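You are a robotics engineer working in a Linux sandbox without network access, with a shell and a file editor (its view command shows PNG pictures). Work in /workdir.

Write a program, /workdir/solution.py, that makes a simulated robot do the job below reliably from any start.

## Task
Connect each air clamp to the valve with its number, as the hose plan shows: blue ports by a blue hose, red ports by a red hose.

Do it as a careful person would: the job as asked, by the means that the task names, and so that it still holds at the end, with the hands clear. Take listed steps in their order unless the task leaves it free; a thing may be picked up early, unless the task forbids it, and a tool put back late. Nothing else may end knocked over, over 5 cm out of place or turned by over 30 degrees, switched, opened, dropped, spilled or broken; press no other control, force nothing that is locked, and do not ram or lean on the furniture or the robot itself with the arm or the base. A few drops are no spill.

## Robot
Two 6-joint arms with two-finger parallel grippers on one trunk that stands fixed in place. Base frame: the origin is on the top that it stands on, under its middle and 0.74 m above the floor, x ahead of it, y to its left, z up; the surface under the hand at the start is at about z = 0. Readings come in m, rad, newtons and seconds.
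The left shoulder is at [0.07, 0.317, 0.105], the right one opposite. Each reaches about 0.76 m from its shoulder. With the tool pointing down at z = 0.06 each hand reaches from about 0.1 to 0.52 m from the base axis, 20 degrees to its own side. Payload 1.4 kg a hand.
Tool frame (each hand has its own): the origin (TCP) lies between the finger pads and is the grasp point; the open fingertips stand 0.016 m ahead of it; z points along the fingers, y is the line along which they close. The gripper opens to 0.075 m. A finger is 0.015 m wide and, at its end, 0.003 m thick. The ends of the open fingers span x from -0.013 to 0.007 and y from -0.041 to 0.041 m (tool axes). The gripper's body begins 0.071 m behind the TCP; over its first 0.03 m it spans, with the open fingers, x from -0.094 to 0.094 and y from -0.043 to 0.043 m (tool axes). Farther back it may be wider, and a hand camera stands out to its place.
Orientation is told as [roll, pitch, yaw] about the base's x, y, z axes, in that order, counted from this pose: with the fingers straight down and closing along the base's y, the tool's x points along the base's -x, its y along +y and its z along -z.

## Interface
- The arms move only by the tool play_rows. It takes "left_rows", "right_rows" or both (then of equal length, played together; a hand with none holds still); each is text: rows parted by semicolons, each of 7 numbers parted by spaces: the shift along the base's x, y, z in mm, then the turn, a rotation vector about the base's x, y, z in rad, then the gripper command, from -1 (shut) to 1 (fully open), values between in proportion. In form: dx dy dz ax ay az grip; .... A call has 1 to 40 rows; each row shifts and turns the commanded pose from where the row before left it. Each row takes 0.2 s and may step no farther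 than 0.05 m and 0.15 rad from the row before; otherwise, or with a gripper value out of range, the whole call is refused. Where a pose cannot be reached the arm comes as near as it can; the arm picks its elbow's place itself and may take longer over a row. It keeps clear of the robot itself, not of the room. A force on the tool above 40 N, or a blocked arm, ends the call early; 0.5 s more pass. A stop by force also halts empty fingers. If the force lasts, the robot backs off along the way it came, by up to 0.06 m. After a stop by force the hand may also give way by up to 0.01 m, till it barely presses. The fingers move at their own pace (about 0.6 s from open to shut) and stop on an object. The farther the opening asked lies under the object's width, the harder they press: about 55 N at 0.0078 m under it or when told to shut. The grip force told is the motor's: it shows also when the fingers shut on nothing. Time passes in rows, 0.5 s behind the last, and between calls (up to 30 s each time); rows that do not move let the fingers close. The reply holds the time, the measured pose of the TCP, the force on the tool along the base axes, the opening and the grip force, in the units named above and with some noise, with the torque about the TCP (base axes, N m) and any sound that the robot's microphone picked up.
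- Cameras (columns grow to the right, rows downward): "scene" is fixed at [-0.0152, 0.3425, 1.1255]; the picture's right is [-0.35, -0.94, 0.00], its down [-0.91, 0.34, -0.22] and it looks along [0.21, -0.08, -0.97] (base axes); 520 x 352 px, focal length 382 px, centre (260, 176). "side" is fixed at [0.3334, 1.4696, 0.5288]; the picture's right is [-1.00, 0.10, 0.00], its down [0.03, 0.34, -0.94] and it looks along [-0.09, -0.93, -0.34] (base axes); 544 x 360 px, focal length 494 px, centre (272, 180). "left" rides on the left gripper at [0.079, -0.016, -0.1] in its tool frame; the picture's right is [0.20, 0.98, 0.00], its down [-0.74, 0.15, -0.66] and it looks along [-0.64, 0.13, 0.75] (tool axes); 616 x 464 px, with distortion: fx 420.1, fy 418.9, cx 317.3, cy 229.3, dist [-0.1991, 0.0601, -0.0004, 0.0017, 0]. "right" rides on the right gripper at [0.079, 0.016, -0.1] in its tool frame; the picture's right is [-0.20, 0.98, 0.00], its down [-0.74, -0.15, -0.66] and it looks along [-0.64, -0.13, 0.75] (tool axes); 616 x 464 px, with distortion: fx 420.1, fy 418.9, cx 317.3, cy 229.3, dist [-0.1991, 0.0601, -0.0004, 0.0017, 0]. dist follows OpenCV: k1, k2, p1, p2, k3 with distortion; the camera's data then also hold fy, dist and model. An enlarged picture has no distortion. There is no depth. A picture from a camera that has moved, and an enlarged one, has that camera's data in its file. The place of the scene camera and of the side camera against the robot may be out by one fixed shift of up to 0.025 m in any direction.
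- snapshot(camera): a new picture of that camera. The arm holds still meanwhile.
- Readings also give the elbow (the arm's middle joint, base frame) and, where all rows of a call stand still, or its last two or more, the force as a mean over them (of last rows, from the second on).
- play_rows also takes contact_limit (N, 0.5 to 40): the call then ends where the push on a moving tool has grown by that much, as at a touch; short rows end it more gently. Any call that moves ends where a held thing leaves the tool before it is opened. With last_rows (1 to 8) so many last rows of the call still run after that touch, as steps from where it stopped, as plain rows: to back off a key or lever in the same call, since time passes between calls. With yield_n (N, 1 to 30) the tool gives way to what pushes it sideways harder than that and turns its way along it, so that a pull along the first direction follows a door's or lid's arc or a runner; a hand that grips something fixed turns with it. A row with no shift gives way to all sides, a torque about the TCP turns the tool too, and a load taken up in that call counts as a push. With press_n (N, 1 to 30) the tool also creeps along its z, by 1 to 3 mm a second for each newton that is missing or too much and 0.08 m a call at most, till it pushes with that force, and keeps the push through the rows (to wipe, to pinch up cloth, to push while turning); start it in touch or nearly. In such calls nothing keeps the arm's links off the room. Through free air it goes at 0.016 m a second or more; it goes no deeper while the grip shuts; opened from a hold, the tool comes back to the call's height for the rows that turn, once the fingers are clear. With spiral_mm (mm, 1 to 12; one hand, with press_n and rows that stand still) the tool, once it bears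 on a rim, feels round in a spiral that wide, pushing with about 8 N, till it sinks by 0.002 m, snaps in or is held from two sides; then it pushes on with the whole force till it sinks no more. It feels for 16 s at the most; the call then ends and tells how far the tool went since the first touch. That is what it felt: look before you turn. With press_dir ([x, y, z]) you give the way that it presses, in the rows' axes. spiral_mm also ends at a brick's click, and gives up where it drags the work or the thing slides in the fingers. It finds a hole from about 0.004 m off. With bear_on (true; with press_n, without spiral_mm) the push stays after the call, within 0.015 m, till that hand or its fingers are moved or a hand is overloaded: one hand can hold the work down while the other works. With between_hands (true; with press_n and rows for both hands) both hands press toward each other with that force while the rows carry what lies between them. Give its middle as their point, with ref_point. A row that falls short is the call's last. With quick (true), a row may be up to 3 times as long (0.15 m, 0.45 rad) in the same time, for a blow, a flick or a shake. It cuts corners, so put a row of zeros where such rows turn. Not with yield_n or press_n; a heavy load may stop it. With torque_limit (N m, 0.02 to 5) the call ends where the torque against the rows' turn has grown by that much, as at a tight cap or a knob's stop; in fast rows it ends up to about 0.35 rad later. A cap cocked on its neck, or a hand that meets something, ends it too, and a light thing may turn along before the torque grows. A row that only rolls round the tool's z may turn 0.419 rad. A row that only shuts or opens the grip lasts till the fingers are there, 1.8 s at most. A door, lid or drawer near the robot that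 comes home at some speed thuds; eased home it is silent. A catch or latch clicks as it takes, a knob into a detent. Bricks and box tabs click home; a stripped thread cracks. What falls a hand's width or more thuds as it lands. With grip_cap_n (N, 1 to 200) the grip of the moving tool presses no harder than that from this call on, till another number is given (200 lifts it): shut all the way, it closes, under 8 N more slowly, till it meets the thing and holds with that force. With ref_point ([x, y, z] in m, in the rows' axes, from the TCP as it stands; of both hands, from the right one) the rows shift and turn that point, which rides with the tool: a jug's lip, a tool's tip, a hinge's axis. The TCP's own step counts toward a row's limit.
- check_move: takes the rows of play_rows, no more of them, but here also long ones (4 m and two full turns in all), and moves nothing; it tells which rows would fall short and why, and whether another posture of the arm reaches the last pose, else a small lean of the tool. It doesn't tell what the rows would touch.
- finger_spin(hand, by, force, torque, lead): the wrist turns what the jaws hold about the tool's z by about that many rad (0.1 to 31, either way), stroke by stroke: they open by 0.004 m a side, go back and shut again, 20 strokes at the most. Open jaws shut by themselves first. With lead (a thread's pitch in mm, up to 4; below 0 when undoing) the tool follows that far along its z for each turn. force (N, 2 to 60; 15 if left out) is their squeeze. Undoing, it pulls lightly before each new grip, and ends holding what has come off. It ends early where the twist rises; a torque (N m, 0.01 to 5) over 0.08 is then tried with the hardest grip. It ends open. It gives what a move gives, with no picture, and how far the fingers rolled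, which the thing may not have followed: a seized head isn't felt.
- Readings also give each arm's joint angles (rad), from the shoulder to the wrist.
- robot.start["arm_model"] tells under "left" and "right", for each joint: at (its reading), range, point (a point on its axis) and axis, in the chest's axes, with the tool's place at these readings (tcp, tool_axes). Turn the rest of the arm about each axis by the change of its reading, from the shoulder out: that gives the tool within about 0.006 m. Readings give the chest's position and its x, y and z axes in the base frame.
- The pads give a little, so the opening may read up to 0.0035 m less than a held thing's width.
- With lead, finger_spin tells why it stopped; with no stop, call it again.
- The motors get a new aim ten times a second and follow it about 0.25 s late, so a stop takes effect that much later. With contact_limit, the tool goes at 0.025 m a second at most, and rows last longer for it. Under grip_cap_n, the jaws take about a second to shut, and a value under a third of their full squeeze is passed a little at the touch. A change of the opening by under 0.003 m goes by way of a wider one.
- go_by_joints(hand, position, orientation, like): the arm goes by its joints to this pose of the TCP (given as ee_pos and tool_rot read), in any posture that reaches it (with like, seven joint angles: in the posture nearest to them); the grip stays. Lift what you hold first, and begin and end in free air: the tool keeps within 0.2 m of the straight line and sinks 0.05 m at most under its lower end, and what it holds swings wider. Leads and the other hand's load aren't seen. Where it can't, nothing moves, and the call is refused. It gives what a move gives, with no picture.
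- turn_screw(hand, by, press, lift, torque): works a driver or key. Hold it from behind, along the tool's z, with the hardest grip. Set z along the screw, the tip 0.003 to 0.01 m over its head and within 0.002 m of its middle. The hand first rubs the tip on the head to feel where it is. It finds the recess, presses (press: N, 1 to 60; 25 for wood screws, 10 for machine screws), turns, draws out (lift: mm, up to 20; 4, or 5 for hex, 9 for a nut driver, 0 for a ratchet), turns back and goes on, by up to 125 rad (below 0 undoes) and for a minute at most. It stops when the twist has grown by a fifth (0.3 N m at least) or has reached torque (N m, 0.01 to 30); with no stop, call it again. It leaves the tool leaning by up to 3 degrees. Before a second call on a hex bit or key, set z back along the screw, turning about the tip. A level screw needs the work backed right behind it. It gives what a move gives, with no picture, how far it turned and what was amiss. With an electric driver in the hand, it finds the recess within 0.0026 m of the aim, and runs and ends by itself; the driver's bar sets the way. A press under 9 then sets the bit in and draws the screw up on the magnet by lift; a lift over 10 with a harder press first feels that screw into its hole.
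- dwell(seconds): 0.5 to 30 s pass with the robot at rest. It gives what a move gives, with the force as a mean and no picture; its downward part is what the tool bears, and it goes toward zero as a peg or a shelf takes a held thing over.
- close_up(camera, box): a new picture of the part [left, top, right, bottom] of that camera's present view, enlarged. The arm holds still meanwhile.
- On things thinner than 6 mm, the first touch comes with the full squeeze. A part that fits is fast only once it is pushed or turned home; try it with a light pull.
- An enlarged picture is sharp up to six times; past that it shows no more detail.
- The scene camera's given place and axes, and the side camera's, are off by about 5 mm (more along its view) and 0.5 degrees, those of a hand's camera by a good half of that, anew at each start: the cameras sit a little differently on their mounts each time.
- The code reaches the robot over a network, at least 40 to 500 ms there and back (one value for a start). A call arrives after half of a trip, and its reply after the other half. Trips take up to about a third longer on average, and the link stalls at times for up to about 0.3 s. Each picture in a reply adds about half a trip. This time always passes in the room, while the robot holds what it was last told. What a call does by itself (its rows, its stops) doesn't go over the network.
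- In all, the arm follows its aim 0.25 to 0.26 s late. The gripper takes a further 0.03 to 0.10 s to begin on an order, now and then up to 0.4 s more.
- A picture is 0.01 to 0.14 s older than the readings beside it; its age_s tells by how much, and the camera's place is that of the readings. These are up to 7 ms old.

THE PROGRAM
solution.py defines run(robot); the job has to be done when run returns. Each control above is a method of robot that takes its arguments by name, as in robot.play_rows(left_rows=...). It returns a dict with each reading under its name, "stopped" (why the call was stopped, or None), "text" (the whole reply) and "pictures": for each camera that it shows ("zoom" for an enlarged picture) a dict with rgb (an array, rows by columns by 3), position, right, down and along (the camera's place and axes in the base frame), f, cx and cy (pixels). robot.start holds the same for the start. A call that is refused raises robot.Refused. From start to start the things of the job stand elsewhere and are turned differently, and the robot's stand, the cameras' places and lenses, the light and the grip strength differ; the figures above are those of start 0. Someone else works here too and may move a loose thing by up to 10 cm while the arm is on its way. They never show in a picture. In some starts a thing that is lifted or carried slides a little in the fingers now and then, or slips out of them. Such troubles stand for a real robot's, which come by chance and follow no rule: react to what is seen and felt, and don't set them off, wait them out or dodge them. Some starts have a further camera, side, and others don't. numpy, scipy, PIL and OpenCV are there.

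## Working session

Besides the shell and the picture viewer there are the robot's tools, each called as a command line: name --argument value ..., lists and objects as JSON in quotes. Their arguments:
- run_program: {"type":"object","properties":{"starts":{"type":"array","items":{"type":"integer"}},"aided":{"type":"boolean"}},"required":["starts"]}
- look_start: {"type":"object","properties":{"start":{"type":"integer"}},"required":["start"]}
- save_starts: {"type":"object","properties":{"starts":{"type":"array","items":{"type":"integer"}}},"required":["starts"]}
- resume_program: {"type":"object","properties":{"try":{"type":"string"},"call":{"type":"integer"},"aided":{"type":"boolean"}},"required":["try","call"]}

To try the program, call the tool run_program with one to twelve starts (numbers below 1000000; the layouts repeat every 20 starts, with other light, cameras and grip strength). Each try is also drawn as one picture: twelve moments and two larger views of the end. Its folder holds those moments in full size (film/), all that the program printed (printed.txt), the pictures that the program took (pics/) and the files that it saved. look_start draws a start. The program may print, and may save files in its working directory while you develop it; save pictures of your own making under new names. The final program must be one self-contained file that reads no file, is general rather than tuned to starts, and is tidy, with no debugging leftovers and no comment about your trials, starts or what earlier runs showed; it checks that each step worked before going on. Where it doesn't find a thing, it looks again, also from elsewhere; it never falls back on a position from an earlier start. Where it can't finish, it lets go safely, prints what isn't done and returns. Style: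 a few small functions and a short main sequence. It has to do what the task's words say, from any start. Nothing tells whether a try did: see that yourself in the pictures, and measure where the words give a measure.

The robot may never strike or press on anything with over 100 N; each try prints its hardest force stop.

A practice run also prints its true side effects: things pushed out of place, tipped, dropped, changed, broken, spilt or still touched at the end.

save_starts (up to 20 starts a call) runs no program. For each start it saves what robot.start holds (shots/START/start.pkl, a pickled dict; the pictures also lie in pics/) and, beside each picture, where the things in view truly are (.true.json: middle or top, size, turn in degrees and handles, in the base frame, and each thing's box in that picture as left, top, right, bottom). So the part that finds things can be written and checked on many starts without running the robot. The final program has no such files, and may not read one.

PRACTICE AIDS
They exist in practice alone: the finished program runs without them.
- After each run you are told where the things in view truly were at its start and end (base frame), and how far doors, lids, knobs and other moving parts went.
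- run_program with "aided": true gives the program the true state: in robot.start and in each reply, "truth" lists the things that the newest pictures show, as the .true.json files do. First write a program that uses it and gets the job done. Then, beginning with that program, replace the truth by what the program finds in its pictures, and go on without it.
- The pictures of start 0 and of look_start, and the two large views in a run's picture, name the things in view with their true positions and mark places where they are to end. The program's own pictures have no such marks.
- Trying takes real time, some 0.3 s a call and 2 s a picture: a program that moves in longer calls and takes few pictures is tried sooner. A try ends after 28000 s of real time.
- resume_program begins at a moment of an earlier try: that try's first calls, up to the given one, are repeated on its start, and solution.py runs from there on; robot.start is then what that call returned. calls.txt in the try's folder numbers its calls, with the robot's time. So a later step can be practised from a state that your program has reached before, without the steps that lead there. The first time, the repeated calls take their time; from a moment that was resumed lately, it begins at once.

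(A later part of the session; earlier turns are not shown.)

View /workdir/tmp/m.png

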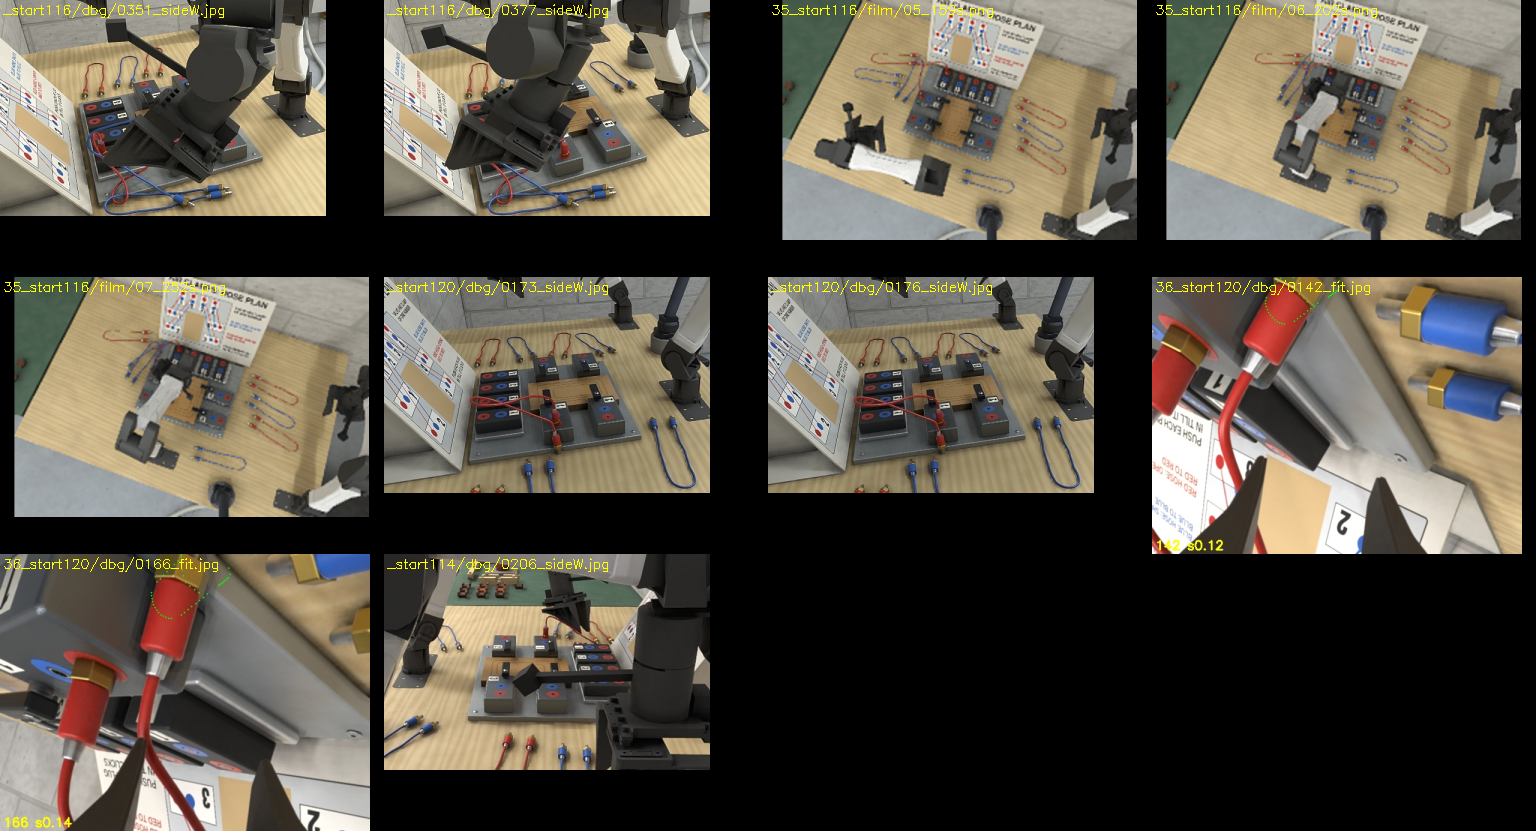

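```bash
cd /workdir && ls && wc -l src/* && cat build.sh && cat dev.py && cat src/a_core.py
```

```text
__pycache__
aim.py
ba.py
ba2.py
ba3.py
build.sh
cal.py
cal2.py
dev.py
kin.py
last.sh
lg.sh
lib.py
limit.txt
mont.py
pf.py
pics
piv.py
prog.py
prog_old3.py
pv.py
refus.py
resume.txt
rs.py
runs
sag.py
sag2.py
shots
sm.py
solution.py
src
src_old1
src_old2
src_old3
st1.py
st2.py
st3.py
st4.py
st5.py
st6.py
st7.py
start0
t1.py
t10.py
t11.py
t12.py
t13.py
t14.py
t15.py
t16.py
t17.py
t18.py
t19.py
t2.py
t3.py
t4.py
t5.py
t6.py
t7.py
t8.py
t9.py
tmp
views.py
  327 src/a_core.py
  110 src/b_calib.py
  121 src/c_plugs.py
  324 src/d_steps.py
   51 src/z_main.py
  933 total
#!/bin/bash
# build.sh [final]
cd /workdir
cat src/*.py > prog.py
if [ "$1" = final ]; then grep -v '#D$' prog.py > solution.py
else (echo "import sys; sys.path.insert(0,'/workdir')"; echo "from ${1:-prog} import run") > solution.py; fi
python3 -c "import prog"
"""development logging"""
import numpy as np, cv2, pickle, os, time
np.set_printoptions(suppress=True,linewidth=200,precision=2)
S=dict(calls=0,t=0,truth=[],n=0)
def fmt(a):
    if isinstance(a,np.ndarray): return np.array2string(a,precision=2 if np.abs(a).max()<10 else 1,separator=' ')
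    if isinstance(a,float): return '%.2f'%a
    return str(a)
def log(*a):
    with open('log.txt','a') as f: f.write('%4d %6.1f '%(S['calls'],S['t'])+' '.join(fmt(x) for x in a)+'\n')
def seen(arm,reply):
    S['calls']+=1; S['t']=reply.get('time',S['t'])
    if 'left_ee_pos' in reply: arm.note(reply)
    if 'heard' in reply['text']: log('HEARD',[l for l in reply['text'].split('\n') if 'heard' in l])
    S['truth']=reply.get('truth',[])
def played(arm,rows,options,r):
    S['calls']+=1; S['t']=r['time']; p,R=arm.pose()
    extra=[l[:140] for l in r['text'].split('\n') if not l.startswith(('time','stops so','stopped','left_','right_','chest','left joints'))]
    hd=np.degrees(np.arctan2(-R[0,1],R[1,1])); hd=(180+hd)%360
    log('   .',len(rows),'p',p*1000,'h%.0f b%.0f'%(hd,np.degrees(np.arcsin(R[2,0]))),'F',r['left_force'],'M',r['left_moment'],'w%.1f g%.0f'%(arm.width*1000,r['left_grip_force']),options or '',(r['stopped'] or '')[:90],' | '.join(extra))
def save(name,im):
    os.makedirs('dbg',exist_ok=True); cv2.imwrite('dbg/%04d_%s.jpg'%(S['calls'],name),np.clip(im,0,255).astype(np.uint8)[:,:,::-1])
def dump(name,obj):
    os.makedirs('dbg',exist_ok=True); pickle.dump(obj,open('dbg/%04d_%s.pkl'%(S['calls'],name),'wb'))
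def state(arm):
    pickle.dump({k:v for k,v in arm.__dict__.items() if k not in('robot','off')},open('state.pkl','wb'))
def drawfit(view,c,A,outline,support,name='fit'):
    im=np.clip(view.rgb*1.3,0,255).astype(np.uint8).copy()
    for p in view.project(c+outline((view.eye-c)@A)[0]@A.T): cv2.circle(im,tuple(int(v) for v in p.round()),1,(0,255,0),-1)
    for p in S.get('edges',[]) if S.get('offline') else []: cv2.circle(im,tuple(int(v) for v in p.round()),2,(255,0,255),-1)
    cv2.putText(im,'%d s%.2f'%(S['calls'],support),(5,im.shape[0]-8),0,0.7,(255,255,0),2)
    S['im']=im
    if not S.get('offline'): save(name,im)
def truth(arm,plug,held=False):
    T=[t for t in S['truth'] if 'plug' in t['name']]
    if not T: return ''
    c,a=plug.centre,plug.axis
    if held: p,R=arm.pose(); c,a=p+R@c,R@a
    e=arm.errors; k=np.array([[np.cos(e[15]),-np.sin(e[15]),0],[np.sin(e[15]),np.cos(e[15]),0],[0,0,1]]); w=k@c+e[12:15]
    t=min(T,key=lambda t:np.linalg.norm(t['centre']-w))
    return 'TRUE %s yaw %s tilt %s | true-mine %s mine %s'%(t['centre'],t.get('yaw'),t.get('tilt'),fmt((t['centre']-w-0.0065*(k@a))*1000),'%.0f/%.0f'%(np.degrees(np.arctan2(a[1],a[0])+e[15])-90,np.degrees(np.arccos(-a[2]))))
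def side(arm,wide=False):
    cams=S['cams']
    for name in (('side','scene') if wide else ('side',)):
        if name not in cams: continue
        c=cams[name]; X=(np.array([0,0,0.05]) if wide else arm.pose()[0])+arm.errors[12:15]; d=X-c['position']; z=d@c['along']
        u=np.array([d@c['right']/z*c['f']+c['cx'],d@c['down']/z*c['f']+c['cy']]); h=c['f']*(0.24 if wide else 0.06)/z; H,W=c['rgb'].shape[:2]
        box=[max(0,u[0]-1.5*h),max(0,u[1]-h),min(W,u[0]+1.5*h),min(H,u[1]+h)]
        try: r=arm.robot.close_up(camera=name,box=[int(b) for b in box])
        except Exception as e: continue
        S['calls']+=1; save(name+('W' if wide else ''),r['pictures']['zoom']['rgb'])
LIMIT=int(open('/workdir/limit.txt').read())
def checkpoint(arm,spares,key):
    log('=====',key); os.makedirs('ck',exist_ok=True)
    pickle.dump(({k:v for k,v in arm.__dict__.items() if k not in('robot','off')},spares,{k:S[k] for k in('calls','t','cams')}),open('ck/%04d.pkl'%S['calls'],'wb'))
def resume(robot,Arm,calibrate):
    S['aided']='truth' in robot.start
    if robot.start['time']>1:
        d,spares,s=pickle.load(open('/workdir/'+open('/workdir/resume.txt').read().strip(),'rb')); arm=Arm.__new__(Arm); arm.__dict__.update(d); arm.robot=robot; S.update(s)
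        return arm,spares
    S['cams']=robot.start['pictures']; arm=Arm(robot); calibrate(arm)
    return arm,{}
def true_plug(arm,near):
    """true sleeve centre (fixture frame), tilt; aided only"""
    if not S.get('aided'): return None
    r=arm.robot.snapshot(camera='left'); seen(arm,r); e=arm.errors; K=np.array([[np.cos(e[15]),-np.sin(e[15]),0],[np.sin(e[15]),np.cos(e[15]),0],[0,0,1]])
    T=[t for t in r['truth'] if 'plug' in t['name']]
    if not T: return None
    t=min(T,key=lambda t:np.linalg.norm(t['centre']-(K@near+e[12:15])))
    return '%s tilt %s'%(fmt((K.T@(t['centre']-e[12:15]))*1000),t['tilt'])

def followed(arm,path,reply,start):
    with open('moves.txt','a') as f: f.write(' '.join('%.5f'%v for v in (S['calls'],bool(reply['stopped']),start is not None,*path[0],*path[-2],*path[-1],*arm.q))+'\n')
def judge(arm,PORTS):
    if not S.get('aided') or LIMIT<8: return
    T=[]
    for cam in ('scene','left'):
        T2=arm.robot.snapshot(camera=cam)['truth']
        if len(T2)>len(T): T=T2
    o=np.array([0.355,0.25,0]); hoses=[]
    for t in T:
        if t['name'].endswith('clamp hose'): hoses.append([t['name'][0]])
        elif 'plug' in t['name'] and hoses:
            c=np.array(t['centre']); k=min(PORTS,key=lambda k:np.linalg.norm(PORTS[k]+o-c)); d=np.linalg.norm((PORTS[k]+o-c)[:2])
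            hoses[-1].append('%s%d%s:%.0f'%(k[0][0],k[1],k[2][0],c[2]*1000) if d<0.006 else '(%.0f,%.0f,%.0f)'%tuple((c-o)*1000))
    print(' | '.join(' '.join(h) for h in hoses))
PHI=92; TIME=220
"""Connects the four air clamps to their valves, with the left arm and its hand camera.

A lying plug is taken with the fingers leaning toward its tip. Leaning the other way, they hold it
upright and push it into its port till it clicks. Places are in the fixture's frame: the origin is on the
table under its middle, x points to the valves. Lengths are in metres, angles in radians.
"""
from collections import namedtuple
from itertools import combinations

import cv2
import numpy as np
from scipy import ndimage
from scipy.optimize import least_squares
from scipy.spatial.transform import Rotation
import dev  #D

X, Y, UP = np.eye(3)
DEG = np.pi / 180

# The fixture: its ports and its solids (x range, |y| range, top).
TOP = 0.044
PORTS = {}
for n, (clamp_x, clamp_side) in enumerate([(0.01, 1), (-0.09, 1), (-0.09, -1), (0.01, -1)], 1):
    for tone, valve_x, clamp_y in (("blue", 0.111, 0.127), ("red", 0.144, 0.16)):
        PORTS["valve", n, tone] = np.array([valve_x, (2.5 - n) * 0.064, TOP])
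        PORTS["clamp", n, tone] = np.array([clamp_x, clamp_side * clamp_y, TOP])
SOLIDS = [(-0.15, 0.17, 0, 0.19, 0.012), (-0.135, 0.055, 0, 0.065, 0.032), (0.074, 0.158, 0, 0.12, TOP),
          (-0.019, 0.034, 0.073, 0.179, TOP), (-0.119, -0.065, 0.073, 0.179, TOP),
          (0.012, 0.028, 0.04, 0.097, 0.062), (-0.088, -0.072, 0.04, 0.097, 0.062)]

# A plug: half the length and the radius of its sleeve, its nut, and its tip from the sleeve's middle.
SLEEVE, SLEEVE_R, NUT, NUT_R, TIP, DEPTH = 0.01, 0.0066, 0.007, 0.0075, 0.03, 0.0125

# The hand, in tool axes: the middle of the pads, the open fingertips, and points on its hull.
PAD, CORNERS = np.array([0, 0, 0.01]), np.array([(x, y, 0.0157) for x in (-0.008, 0.007) for y in (-0.012, 0.012)])
STIFFNESS = np.array([200, 180, 180, 14, 15, 15])
FINGERTIPS = np.array([[0.007, -0.0392, 0.0157], [0.007, 0.0392, 0.0157]])
HULL = np.array([np.linspace((x0, y * w0 + off, z0), (x1, y * w1 + off, z1), 5) for y in (-1, 0, 1) for x0, w0, z0, x1, w1, z1, off in [
    (-0.018, 0.007, 0, -0.094, 0.036, -0.05, 0), (0.007, 0.006, -0.005, 0.012, 0.029, -0.055, 0),
    (0.02, 0.043, -0.071, 0.035, 0.035, -0.19, 0), (-0.09, 0.043, -0.08, -0.04, 0.035, -0.19, 0),
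    (0.04, 0.004, -0.12, 0.094, 0.011, -0.097, -0.016), (0.094, 0.011, -0.097, 0.11, 0.011, -0.11, -0.016)]]).reshape(-1, 3)
SPREAD = np.sign(HULL * Y) * (HULL[:, 2:] > -0.06)

# The hoses in the order of work, and places on one side of the fixture from which to look for their plugs.
HOSES = [(n, colour) for n in (1, 2, 4, 3) for colour in ("red", "blue")]
LOOKOUTS = np.array([(0.11, 0.27), (0, 0.27), (-0.12, 0.24), (-0.22, 0.17), (0.1, 0.1), (-0.06, 0.1), (0.2, 0.34), (0.05, 0.42), (-0.15, 0.38)])

# The best heading of the hand at each port (degrees), and the level at which it comes there.
HEADING = {"clamp": {1: 235, 2: 250, 3: 130, 4: 125}, "valve": {1: 225, 2: 190, 3: 170, 4: 135}}
LEVEL = {"clamp": 0.15, "valve": 0.2}
LEAN = 33 * DEG
PAINT, BRASS = False, True
Plug = namedtuple("Plug", "colour centre axis")


class Failed(Exception):
    """A step did not work."""


def unit(v):
    return v / np.linalg.norm(v, axis=-1, keepdims=True)


def dot(a, b):
    return (a * b).sum(-1)


def wrap(angle):
    return (angle + np.pi) % (2 * np.pi) - np.pi


def azimuth(v):
    return np.arctan2(v[..., 1], v[..., 0])


def turn(axis, angle=1.0):
    return Rotation.from_rotvec(np.asarray(angle)[..., None] * axis).as_matrix()


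def attitude(heading, lean=0.0, tilt=0.0):
    """Tool axes with the camera's side toward heading, the fingers leaning that way and tilted across it."""
    heading, lean, tilt = np.broadcast_arrays(heading, lean, tilt)
    return turn(UP, heading - np.pi) @ turn(X, tilt) @ turn(Y, lean) @ np.diag([-1.0, 1, -1])


def height(points, margin=0.0):
    """How high the fixture and the hose plan behind it stand at these places."""
    x, y = points[..., 0], np.abs(points[..., 1])
    top = np.clip(1.3 * (x + margin - 0.18), 0, 0.23) * (y < 0.215 + margin)
    for x0, x1, y0, y1, z in SOLIDS:
        top = np.maximum(top, z * ((x > x0 - margin) & (x < x1 + margin) & (y > y0 - margin) & (y < y1 + margin)))
    return top


def clearance(p, R, filled, margin, opening):
    """The least height of the hand's hull over the fixture and the plugs that stand in the filled ports."""
    hull = p[..., None, :] + (HULL + np.asarray(opening)[..., None, None] / 2 * SPREAD) @ np.swapaxes(R, -1, -2)
    top = height(hull, margin)
    for key in filled:
        top = np.maximum(top, 0.09 * (np.linalg.norm((hull - PORTS[key])[..., :2], axis=-1) < 0.006 + margin))
    return (hull[..., 2] - top).min(-1)


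def reading(reply):
    return np.array(reply["left_ee_pos"]), Rotation.from_euler("xyz", reply["left_tool_rot"]).as_matrix() * [-1, 1, -1]


class Chain:
    """Closed-form kinematics of the left arm, in the base frame."""

    def __init__(self, start):
        model, chest = start["arm_model"]["left"], np.array(start["chest position"])
        self.at, self.range, point, axis = (np.delete(model[k], 2, 0) for k in ("at", "range", "point", "axis"))
        self.point, self.axis = P, A = point + chest, unit(axis)
        self.tcp, self.R = model["tcp"] + chest, Rotation.from_matrix(np.transpose(model["tool_axes"])).as_matrix()
        wrist = P[4] + A[4] * dot(P[5] - P[4], A[4])
        self.wrist = (wrist - self.tcp) @ self.R
        self.link = dot(P[3] - wrist, A[4]), dot(P[3] - wrist, np.cross(A[4], A[3]))
        self.lengths = np.linalg.norm(P[2] - P[1]), np.linalg.norm(P[3] - P[2])
        self.zero = np.zeros(6)
        self.zero = self.at - self.joints(self.tcp, self.R)

    def joints(self, p, R):
        """Joint angles for tool poses."""
        wrist, x, z = p + R @ self.wrist, R[..., 0], R[..., 2]
        out = unit((wrist - self.point[0]) * [1, 1, 0])
        side = np.cross(UP, out)
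        yaw_axis = unit(np.cross(z, side))
        forearm_end = wrist + self.link[0] * yaw_axis + self.link[1] * np.cross(yaw_axis, side)
        r = dot(forearm_end - self.point[0], out) - np.linalg.norm((self.point[1] - self.point[0])[:2])
        h, (a, b) = forearm_end[..., 2] - self.point[1, 2], self.lengths
        elbow = np.arccos(np.clip((r * r + h * h - a * a - b * b) / (2 * a * b), -1, 1))
        upper = np.arctan2(r, h) - np.arctan2(b * np.sin(elbow), a + b * np.cos(elbow))
        return self.zero + np.stack([azimuth(out) * self.axis[0, 2], upper, elbow,
                                     np.arctan2(-yaw_axis[..., 2], dot(yaw_axis, out)) - upper - elbow,
                                     np.arcsin(dot(z, side).clip(-1, 1)),
                                     np.arctan2(dot(np.cross(z, yaw_axis), x), -dot(yaw_axis, x))], -1)

    def pose(self, q):
        p, R = self.tcp, self.R
        for i in range(5, -1, -1):
            T = turn(self.axis[i], q[..., i] - self.at[i])
            p, R = self.point[i] + (T @ (p - self.point[i])[..., None])[..., 0], T @ R
        return p, R


class View:
    """A picture of the hand camera, with the camera's place and axes."""

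    def __init__(self, picture, eye, axes):
        self.picture, self.rgb, self.eye, self.axes = picture, picture["rgb"], eye, axes
        self.focal = np.array([picture["f"], picture.get("fy", picture["f"])])
        self.centre = np.array([picture["cx"], picture["cy"]])

    def project(self, points):
        local = (points - self.eye) @ self.axes
        xy = (local[..., :2] / np.maximum(local[..., 2:], 1e-3)).clip(-2, 2)
        k1, k2, p1, p2 = self.picture.get("dist", np.zeros(4))[:4]
        r2, shear = dot(xy, xy)[..., None], np.array([p2, p1])
        return (xy * (1 + k1 * r2 + k2 * r2 * r2 + 2 * dot(xy, shear)[..., None]) + r2 * shear) * self.focal + self.centre

    def colours(self, pixels):
        return cv2.remap(self.rgb, pixels.astype(np.float32), None, cv2.INTER_LINEAR)

    def patch(self, middle, half, step, across=X, down=Y):
        """The picture laid on a square in space: its colours and the places that they belong to."""
        s = np.arange(-half, half + step / 2, step)
        places = middle + s[None, :, None] * across + s[:, None, None] * down
        return self.colours(self.project(places)), places

    def along_ray(self, point, z):
        """The place at height z that is seen in line with point."""
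        return self.eye + (point - self.eye) * (z - self.eye[2]) / (point[2] - self.eye[2])


class Arm:
    """The left arm. Its errors are six joint offsets, its camera's turn and shift, and the fixture's place and turn."""

    def __init__(self, robot):
        self.robot, self.chain, self.errors, self.gain = robot, Chain(robot.start), np.zeros(16), np.ones(3, np.float32)
        self.rings, self.tips, self.opening, self.held, self.filled, self.loose = [], None, 0.075, None, set(), []
        self.heard, self.dice = set(), np.random.default_rng(0)
        p, R = reading(robot.start)
        self.camera = camera = robot.start["pictures"]["left"]
        self.mount = (camera["position"] - p) @ R, R.T @ np.stack([camera[k] for k in ("right", "down", "along")], 1)
        self.note(robot.start)

    def note(self, reply):
        self.q, self.width = self.chain.joints(*reading(reply)), reply["left_gripper_width"]
        self.heard |= {sound for sound in ("snap", "pop") for line in reply["text"].split("\n") if "heard" in line and sound in line}
        return reply

    def pose(self, q=None, errors=None):
        """The tool's true place and axes."""
        q, errors = self.q if q is None else q, self.errors if errors is None else errors
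        (p, R), T = self.chain.pose(q + errors[:6]), turn(UP, errors[15])
        return (p - errors[12:15]) @ T, T.T @ R

    def joints(self, p, R):
        """Joint angles for true tool poses, and how far they keep from the joints' ends, full stretch and the arm's own foot."""
        T, (low, high) = turn(UP, self.errors[15]), self.chain.range.T
        q = self.chain.joints(p @ T.T + self.errors[12:15], T @ R) - self.errors[:6]
        aloof = [2 * (np.linalg.norm((p + R @ part - self.shoulder)[..., :2], axis=-1) - 0.105) for part in (self.mount[0], self.chain.wrist)]
        return q, np.min([(q - low).min(-1), (high - q).min(-1), 0.5 * (q[..., 2] - 0.45), *aloof], 0)

    @property
    def shoulder(self):
        return (self.chain.point[0] - self.errors[12:15]) @ turn(UP, self.errors[15])

    def posture(self, p, R, level=0.0):
        """Joint angles for the pose, raised to the level, with the fingers leaning outward as little as the arm needs."""
        rise, lean = (v.ravel() for v in np.meshgrid(np.linspace(max(level - p[2], 0), 0, 6), np.arange(50) * DEG))
        side = np.cross(UP, unit((p - self.shoulder) * [1, 1, 0]))
        q, margin = self.joints(p + rise[:, None] * UP, turn(side, -lean) @ R)
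        return q[np.argmin(lean - 20 * rise + 20 * np.maximum(0.04 - margin, 0))]

    def lens(self, errors=None):
        """The camera's true place and axes on the tool."""
        errors = self.errors if errors is None else errors
        return self.mount[0] + errors[9:12], turn(errors[6:9]) @ self.mount[1]

    def view(self, picture, q=None, errors=None):
        (p, R), (eye, axes) = self.pose(q, errors), self.lens(errors)
        return View(picture, p + R @ eye, R @ axes)

    def look(self, points=None):
        """A new picture, enlarged round the points if there are any."""
        if points is None:
            reply = self.robot.snapshot(camera="left")
        else:
            size, pixels = np.array(self.camera["rgb"].shape[1::-1]), self.view(self.camera).project(points)
            half = size / 2 * np.clip((np.ptp(pixels, axis=0) / size).max(), 1 / 4, 1)
            middle = np.clip((pixels.max(0) + pixels.min(0)) / 2, half, size - half)
            reply = self.robot.close_up(camera="left", box=[int(v) for v in (*(middle - half), *(middle + half))])
        picture = reply["pictures"]["left" if points is None else "zoom"]
        dev.seen(self, reply)  #D
        return self.view(dict(picture, rgb=cv2.GaussianBlur(picture["rgb"] * self.gain, (0, 0), 0.8 if points is not None else 0.4)))

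    def play(self, rows, **options):
        grip = self.opening / 0.0375 - 1
        text = ";".join(" ".join(f"{v:.4f}" for v in (*row, grip)) for row in rows)
        reply = self.note(self.robot.play_rows(left_rows=text, **options))
        dev.played(self, rows, options, reply)  #D
        if self.held and self.width < NUT_R:
            self.held = None
            raise Failed("the plug slipped out of the fingers")
        return reply

    def grip(self, opening, **options):
        self.opening, self.held = opening, None if opening else self.held
        return self.play(np.zeros((1, 6)), **options)

    def follow(self, stops, step=0.04, start=None, **options):
        """Goes by the joints through these postures."""
        path = [self.q if start is None else start]
        for q in stops:
            p, R = self.chain.pose(np.linspace(path[-1], q, 21))
            effort = max(np.linalg.norm(np.diff(p, axis=0), axis=1).max() / step,
                         Rotation.from_matrix(R[1:] @ R[:-1].transpose(0, 2, 1)).magnitude().max() / 0.14)
            path += list(np.linspace(path[-1], q, int(20 * effort) + 2)[1:])
        p, R = self.chain.pose(np.array(path))
        rows = np.c_[np.diff(p, axis=0) * 1000, Rotation.from_matrix(R[1:] @ R[:-1].transpose(0, 2, 1)).as_rotvec()]
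        for first in range(0, len(rows), 40):
            reply = self.play(rows[first:first + 40], **options)
            if reply["stopped"]:
                break
        dev.followed(self, path, reply, start)  #D
        return reply

    def move(self, p, R, **options):
        return self.follow([self.posture(p, R)], **options)

    def shift(self, by, **options):
        p, R = self.pose()
        return self.move(p + by, R, **options)

    def touch_down(self, p, R):
        """Lowers the tool to a little under the pose, till it bears on something near it."""
        for limit in (6, 9, 12):
            if not self.move(p - 0.008 * UP, R, contact_limit=limit)["stopped"] or self.pose()[0][2] < p[2] + 0.004:
                break

    def push(self, p, R, force, step=0.003):
        """Aims past the pose by as much as the soft joints give way under this force."""
        place, axes = self.pose(self.q + 1e-4 * np.eye(7, 6, -1))
        pads = place + axes @ PAD
        aim, before = self.joints(p, R)[0] + (pads[1:] - pads[0]) @ force / 1e-4 / STIFFNESS, self.aim
        self.aim = aim
        return self.follow([aim], step, before)

    def settle(self, p, R, **options):
        """Goes to the pose, again and again while the soft joints leave the tool short of it."""
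        for _ in range(4):
            if self.move(p, R, step=0.01, **options)["stopped"]:
                raise Failed("the hand met something")
            if np.linalg.norm(self.pose()[0] - p) < 0.0012:
                break

    def travel(self, p, R, level=0.19):
        """Goes up to the level, across, and down to the pose."""
        stops = [self.posture(*self.pose(), level), self.posture(p, R, level), self.posture(p, R)]
        if self.follow(stops)["stopped"] or np.abs(self.q - stops[-1]).max() > 0.15:
            raise Failed("the arm was stopped on its way")

    def strain(self, p, R, room=0.005, opening=0.014):
        """A cost for poses: small where arm and hand have room to spare, endless where they have none."""
        margin, (tight, wide) = self.joints(p, R)[1], (clearance(p, R, self.filled, beside, opening) > room for beside in (0.007, 0.013))
        return np.where((margin > 0.05) & tight, 0.02 / np.maximum(margin, 0.05) + 0.6 * ~wide, np.inf)

    def choose(self, p, R, cost, room=0.005, opening=0.014):
        """The cheapest of these poses that the arm can take with room round the hand, or None."""
        cost = cost + self.strain(p, R, room, opening)
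        return (p[cost.argmin()], R[cost.argmin()]) if cost.min() < np.inf else None

    def look_at(self, place, distance=0.3, heading=None, lean=None, way=-UP):
        """Brings the camera over the place, looking as nearly along the way as it can unless an attitude is wanted."""
        headings, leans, tilts = DEG * np.mgrid[0:360:15, -30:41:10, -30:31:15].reshape(3, -1)
        R, (eye, axes) = attitude(headings, leans, tilts), self.lens()
        ray = R @ axes @ unit(np.array([0, -0.2, 1]))
        p = place - distance * ray - R @ eye
        cost = -3 * ray @ way + 0.1 * np.abs(self.joints(p, R)[0] - self.q).max(1) + 100 * np.maximum(0.12 - p[:, 2], 0)
        if heading is not None:
            cost += 5 * (np.abs(wrap(headings - heading)) + np.abs(leans - lean) + np.abs(tilts))
        pose = self.choose(p, R, cost, 0.04)
        if pose:
            self.travel(*pose)
        return self.look()
```

```bash
cd /workdir && cat src/b_calib.py src/c_plugs.py
```

```text
def tint(rgb, colour):
    """How blue, red or brassy the pixels are."""
    r, g, b = np.moveaxis(rgb, -1, 0)
    if colour == "blue":
        return (b - np.maximum(r, 0.9 * g)) / (b + 12)
    if colour == "red":
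        return (r - np.maximum(g, b)) / (r + 12) - 0.1
    return np.minimum((g - b) / (g + 12), 1.3 * (g / (r + 1) - 0.45))


def find_rings(view, middle, half, colour, step=0.0005):
    """The coloured rings round the ports in a square of the picture, the clearest first."""
    rgb, places = view.patch(middle, half + 0.016, step)
    slope = np.gradient(cv2.GaussianBlur(tint(rgb, colour), (0, 0), 0.0005 / step), step * 1000)
    size = np.hypot(*slope)
    offset = np.mgrid[-0.016:0.016 + step / 2:step, -0.016:0.016 + step / 2:step]
    radius = np.hypot(*offset) + 1e-9
    rims = np.exp(-((radius - 0.0057) / 0.0008) ** 2) - np.exp(-((radius - 0.0115) / 0.0008) ** 2)
    score = sum(cv2.filter2D(s * size / (size ** 2 + 0.04 ** 2), -1, rims * o / radius / np.abs(rims).sum())
                for s, o in zip(slope, offset))
    peaks = np.argwhere(((score == ndimage.maximum_filter(score, 21)) & (score > 0.3))[1:-1, 1:-1]) + 1
    found = []
    for j, i in sorted(peaks, key=lambda peak: -score[tuple(peak)]):
        a, b, c = np.array([score[j, i - 1:i + 2], score[j - 1:j + 2, i], np.full(3, 0)]).T
        found.append((places[j, i] + step / 2 * (a - c) / np.minimum(a - 2 * b + c, -1e-9), score[j, i]))
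    return found


def clear_rings(view, middle):
    return [(colour, place) for colour in ("blue", "red")
            for place, score in find_rings(view, middle, 0.22, colour) if score > 0.5]


def match_rings(rings, shift=np.zeros(3), angle=0.0):
    """The ports that the rings belong to, if the fixture lies shifted and turned like this."""
    T = turn(UP, angle)
    return [(port, place) for (_, _, colour), port in PORTS.items() for seen, place in rings
            if seen == colour and np.linalg.norm(T @ port + shift - place) < 0.022]


def fit_errors(arm):
    """Fits the arm's errors to all the rings and fingertips that it has seen."""
    def misfit(errors):
        parts = [errors[:6] / 0.03, errors[6:9] / 0.006, errors[9:12] / 0.004, errors[14:15] / 0.005]
        parts += [(arm.view(arm.camera, q, errors).project(ports) - pixels).ravel() for q, ports, pixels in arm.rings]
        if arm.tips is not None:
            parts.append(3 * (View(arm.camera, *arm.lens(errors)).project(FINGERTIPS) - arm.tips).ravel())
        return np.concatenate(parts)
    arm.errors = least_squares(misfit, arm.errors, loss="soft_l1", x_scale=0.01).x
    dev.log("errors", np.degrees(arm.errors[:9]), arm.errors[9:] * 1000, "rms", np.std(misfit(arm.errors)[13:]), [len(r[1]) for r in arm.rings])  #D


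def learn(arm, view, matches):
    if len(matches) >= 3:
        ports, places = map(np.array, zip(*matches))
        arm.rings.append((arm.q, ports, view.project(places)))


def find_fixture(arm):
    """Looks round in front of the arm till it sees the pattern of the sixteen rings."""
    shoulder = arm.chain.point[0] * [1, 1, 0]
    for reach, bearing in ((0.3, -10), (0.3, -35), (0.3, 15), (0.42, -10), (0.35, -60), (0.35, 40)):
        middle = shoulder + turn(UP, bearing * DEG) @ [reach, 0, TOP]
        view = arm.look_at(middle, 0.38, np.pi + bearing * DEG, -20 * DEG)
        rings, guesses = clear_rings(view, middle), []
        for blue, red in ((a, b) for first, a in rings for second, b in rings if (first, second) == ("blue", "red")):
            for kind, n, colour in PORTS:
                if colour == "blue" and abs(np.linalg.norm(red - blue) - 0.033) < 0.006:
                    angle = wrap(azimuth(red - blue) - azimuth(PORTS[kind, n, "red"] - PORTS[kind, n, "blue"]))
                    shift = blue - turn(UP, angle) @ PORTS[kind, n, "blue"]
                    guesses.append((match_rings(rings, shift, angle), [*shift, angle]))
        matches, place = max(guesses, key=lambda guess: len(guess[0]), default=([], None))
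        if len(matches) >= 9:
            arm.errors[12:] = place
            learn(arm, view, matches)
            return view
    raise Failed("the fixture was not found")


def find_fingertips(arm, pictures):
    """The pixels of the open fingertips: they are what stays dark in all the pictures."""
    view, tips = View(dict(arm.camera, rgb=np.max(pictures, 0)), *arm.mount), []
    for tip in FINGERTIPS:
        rgb, places = view.patch(tip, 0.012, 0.0001, Y, unit(np.cross(Y, view.eye - tip)))
        grey = rgb.max(2)
        parts = ndimage.label(grey < np.percentile(grey, [5, 80]).mean())[0]
        finger = parts == np.bincount(parts[-1], parts[-1] > 0).argmax()
        top = np.argmax(finger.sum(1) >= 12)
        tips.append(view.project(places[top][finger[top + 10]].mean(0)))
    return np.array(tips)


def calibrate(arm):
    """Finds the fixture, the arm's errors and the camera's colour cast."""
    view = find_fixture(arm)
    pictures = [arm.camera["rgb"], view.rgb]
    for x, y, heading, lean in ((-0.03, 0.12, 270, 15), (-0.02, 0.1, 225, -20), (0.1, 0, 180, -20),
                                (-0.02, -0.1, 135, -20), (-0.03, -0.12, 90, 15)):
        fit_errors(arm)
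        view = arm.look_at(np.array([x, y, TOP]), 0.25, heading * DEG, lean * DEG)
        learn(arm, view, match_rings(clear_rings(view, TOP * UP)))
        pictures.append(view.rgb)
    arm.tips = find_fingertips(arm, pictures)
    fit_errors(arm)
    brightest = np.max(pictures, 0).max(2)
    grey = np.mean(pictures, 0)[brightest < np.percentile(brightest, 20)].mean(0)
    arm.gain = (grey[1] / grey * [1.06, 1, 0.92]).astype(np.float32)
    dev.log("gain", arm.gain, grey)  #D


def likeness(view, colour, centres, axes):
    """How much the picture looks like a plug at each of these poses, from 0 to 1."""
    across = unit(np.cross(axes, view.eye - centres))
    frames = np.stack([across, np.cross(across, axes), axes], 1)

    def seen(lengths, radius, angles):
        local = np.array([(radius * np.sin(a), radius * np.cos(a), z / 1000) for z in lengths for a in DEG * np.array(angles)])
        rgb = view.colours(view.project(centres[:, None] + local @ frames))
        painted, warm = ((tint(rgb, colour) - 0.1) / 0.15).clip(0, 1), (tint(rgb, "brass") / 0.1 - 1).clip(0, 1)
        return painted.mean(1), (warm * (1 - painted)).mean(1), ((1 - warm) * (1 - painted)).mean(1)
    sleeve, flanks = seen((-7, -3, 3, 7), SLEEVE_R, (-40, 0, 40))[0], 1 - seen((-6, 0, 6), 0.0095, (-90, 90))[0]
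    nut, tip = seen((12.5, 15), NUT_R, (-45, -15, 15, 45))[1], seen((21, 24, 27), 0.003, (0,))[2]
    hose = seen((-21, -25), 0.002, (0,))[0]
    return sleeve * (0.3 + 0.7 * flanks) * (0.55 * nut + 0.3 * tip + 0.15 * hose)


def spot_plugs(view, middle, half, colour, least):
    """Rough poses of the plugs that lie in a square of the picture, the clearest first."""
    rgb, places = view.patch(middle, half, 0.001)
    thick, found = cv2.GaussianBlur((tint(rgb, colour) > 0.2).astype(np.float32), (0, 0), 4), []
    x, y, headings, slopes = np.mgrid[-0.003:0.004:0.003, -0.003:0.004:0.003, 0:2 * np.pi:10 * DEG, -0.6:0.4:0.3].reshape(4, -1)
    axes = attitude(headings, np.pi / 2 + slopes)[:, :, 2]
    for place in places[(thick == ndimage.maximum_filter(thick, 9)) & (thick > 0.65) & (thick < 0.9999)]:
        ray = view.along_ray(place, np.arange(0.2, 0.006, -0.001)[:, None])
        centre = ray[np.argmax(ray[:, 2] < height(ray) + NUT_R + 0.0005)]
        scores = likeness(view, colour, centre + np.c_[x, y, 0 * x], axes) - 0.2 * np.abs(slopes) - 10 * np.hypot(x, y)
        if scores.max() > least and centre[2] < 0.07:
            found.append((scores.max(), Plug(colour, centre, axes[scores.argmax()])))
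    return [plug for _, plug in sorted(found, key=lambda item: -item[0])]


def edges(*groups):
    """Joins groups of edge points, each given as points, tangents, outward ways, material and visibility."""
    arrays = [np.broadcast_arrays(points, unit(tangents), unit(outward), material, shown)
              for points, tangents, outward, material, shown in groups]
    return [np.concatenate([group[i][group[4][..., 0]] for group in arrays]) for i in range(4)]


def ring_outline(eye):
    rim = turn(UP, np.arange(0, 360, 9) * DEG) @ X
    return edges((0.0115 * rim, np.cross(UP, rim), rim, PAINT, True), (0.0057 * rim, np.cross(UP, rim), -rim, PAINT, True))


def plug_outline(eye, flanks=True):
    """A plug's edges as seen from eye, in its own axes (z to the tip)."""
    front, nut_end, steps = unit(eye * [1, 1, 0]), SLEEVE + NUT, np.linspace(-1, 1, 8)[:, None]
    sides, rim = np.cross(UP, [front, -front])[:, None], turn(UP, np.linspace(-1, 1, 13)) @ front
    faces = turn(UP, np.arange(6) * 60 * DEG)[:, None] @ X
    across, seen, ahead = np.cross(UP, faces), dot(faces, eye)[..., None] > 0.866 * NUT_R, eye[2] > nut_end
    hexagon, corners = NUT_R * (0.866 * faces + 0.4 * steps[::2] * across), NUT_R * (0.866 * faces - 0.5 * across)
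    aside = np.abs(hexagon @ sides[0].T)
    return edges(
        (SLEEVE_R * (sides + 0.05 * front) + 0.008 * steps * UP, UP, sides, PAINT, flanks),
        (SLEEVE_R * rim + SLEEVE * UP, np.cross(UP, rim), UP, PAINT, not ahead),
        (0.0062 * rim * np.sign(eye[2] + SLEEVE) - SLEEVE * UP, np.cross(UP, rim), -UP, PAINT, True),
        (hexagon + SLEEVE * UP, across, UP, PAINT, seen & ahead & (aside < 0.9 * SLEEVE_R)),
        (hexagon + nut_end * UP, across, UP, BRASS, (seen != ahead) & (seen | (aside > 0.004))),
        (corners + (SLEEVE + NUT / 2 + 0.0025 * steps) * UP, UP, corners, BRASS, seen != np.roll(seen, 1, 0)))


def held_outline(eye):
    return plug_outline(eye, flanks=False)


def find_edges(view, colour, points, tangents, outward, brassy, reach):
    """For each point of an outline, the nearest end of its colour in the picture: pixels, normals and whether there is one."""
    pixels = view.project(points)
    normals = unit(view.project(points + 1e-4 * tangents) - pixels)[:, ::-1] * [1, -1]
    normals *= np.sign(dot(normals, view.project(points + 1e-4 * outward) - pixels))[:, None]
    steps = np.arange(-reach - 4, reach + 4.1, 0.5)
    rgb = view.colours(pixels[:, None] + steps[:, None] * normals[:, None])
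    inside = np.where(brassy[:, :1], (tint(rgb, "brass") - 0.28) / 0.1, (tint(rgb, colour) - 0.08) / 0.12).clip(0, 1)
    ending, contrast = inside[:, :-16] - inside[:, 16:], np.linalg.norm(rgb[:, 6:-10] - rgb[:, 10:-6], axis=-1)
    steps, merit = steps[8:-8], np.clip(2 * ending - 0.6, 0, 1) * np.sqrt(contrast + 1)
    rows, best = np.arange(len(points)), (merit / (1 + (steps / reach) ** 2)).argmax(1).clip(1, len(steps) - 2)
    a, b, c = (contrast[rows, best + k] for k in (-1, 0, 1))
    offsets = steps[best] + 0.25 * ((a - c) / np.minimum(a - 2 * b + c, -1e-6)).clip(-1, 1)
    return pixels + offsets[:, None] * normals, normals, merit[rows, best] > 0


def align(view, colour, outline, centre, axes, prior):
    """Slides an outline onto the picture's edges. Gives the share of it that the picture bears out, its centre and its axes."""
    per_mm = view.focal[0] / np.linalg.norm(centre - view.eye) / 1000
    nudges = 0.01 * np.eye(7, 6, -1)
    for reach in (6, 4, 2.5, 1.5, 1, 0.6, 0.5):
        points, tangents, outward, material = outline((view.eye - centre) @ axes)
        seen, normals, found = find_edges(view, colour, centre + points @ axes.T, tangents @ axes.T, outward @ axes.T,
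                                          material, max(2, round(reach * per_mm)))
        for _ in range(4):
            c, A = centre + nudges[:, :3] / 1000, turn(nudges[:, 3:], DEG) @ axes
            gaps = dot(view.project(c[:, None] + points @ A.transpose(0, 2, 1)) - seen, normals) / max(0.15 * reach * per_mm, 0.5)
            strain = prior(c, A[:, :, 2])
            misfit = np.c_[gaps * np.sqrt(found / (1 + gaps[0] ** 2)), strain, nudges / 10]
            change = np.linalg.lstsq((misfit[1:] - misfit[0]).T / 0.01, -misfit[0], rcond=None)[0]
            centre, axes = centre + change[:3] / 1000, turn(change[3:], DEG) @ axes
    dev.S["edges"] = seen[found]  #D
    return ((found / (1 + (gaps[0] / 1.5) ** 2)).sum() - 0.5 * (strain[0] ** 2).sum()) / len(points), centre, axes


def fit_plug(view, guesses, outline, prior):
    """The exact pose of a plug, starting from rough ones, and the share of its outline that the picture bears out."""
    fits = []
    for colour, centre, axis in guesses:
        across = unit(np.cross(axis, view.eye - centre))
        fits += [align(view, colour, outline, centre, np.c_[across, np.cross(axis, across), axis] @ turn(UP, roll * DEG), prior)
                 for roll in (0, 15, 30, 45)]
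    support, centre, axes = max(fits, key=lambda fit: fit[0])
    dev.drawfit(view, centre, axes, outline, support)  #D
    return Plug(colour, centre, axes[:, 2]), support


def fit_ring(view, key):
    """The exact place of a port, and the share of its ring that is in sight."""
    port = PORTS[key]
    rings = find_rings(view, port, 0.01, key[2]) or [(port, 0)]
    support, centre, axes = align(view, key[2], ring_outline, rings[0][0], np.eye(3),
                                  lambda c, a: np.c_[(c - port) / [0.005, 0.005, 0.002], a[:, :2] / 0.005])
    dev.drawfit(view, centre, axes, ring_outline, support, "ring")  #D
    return centre, support
```

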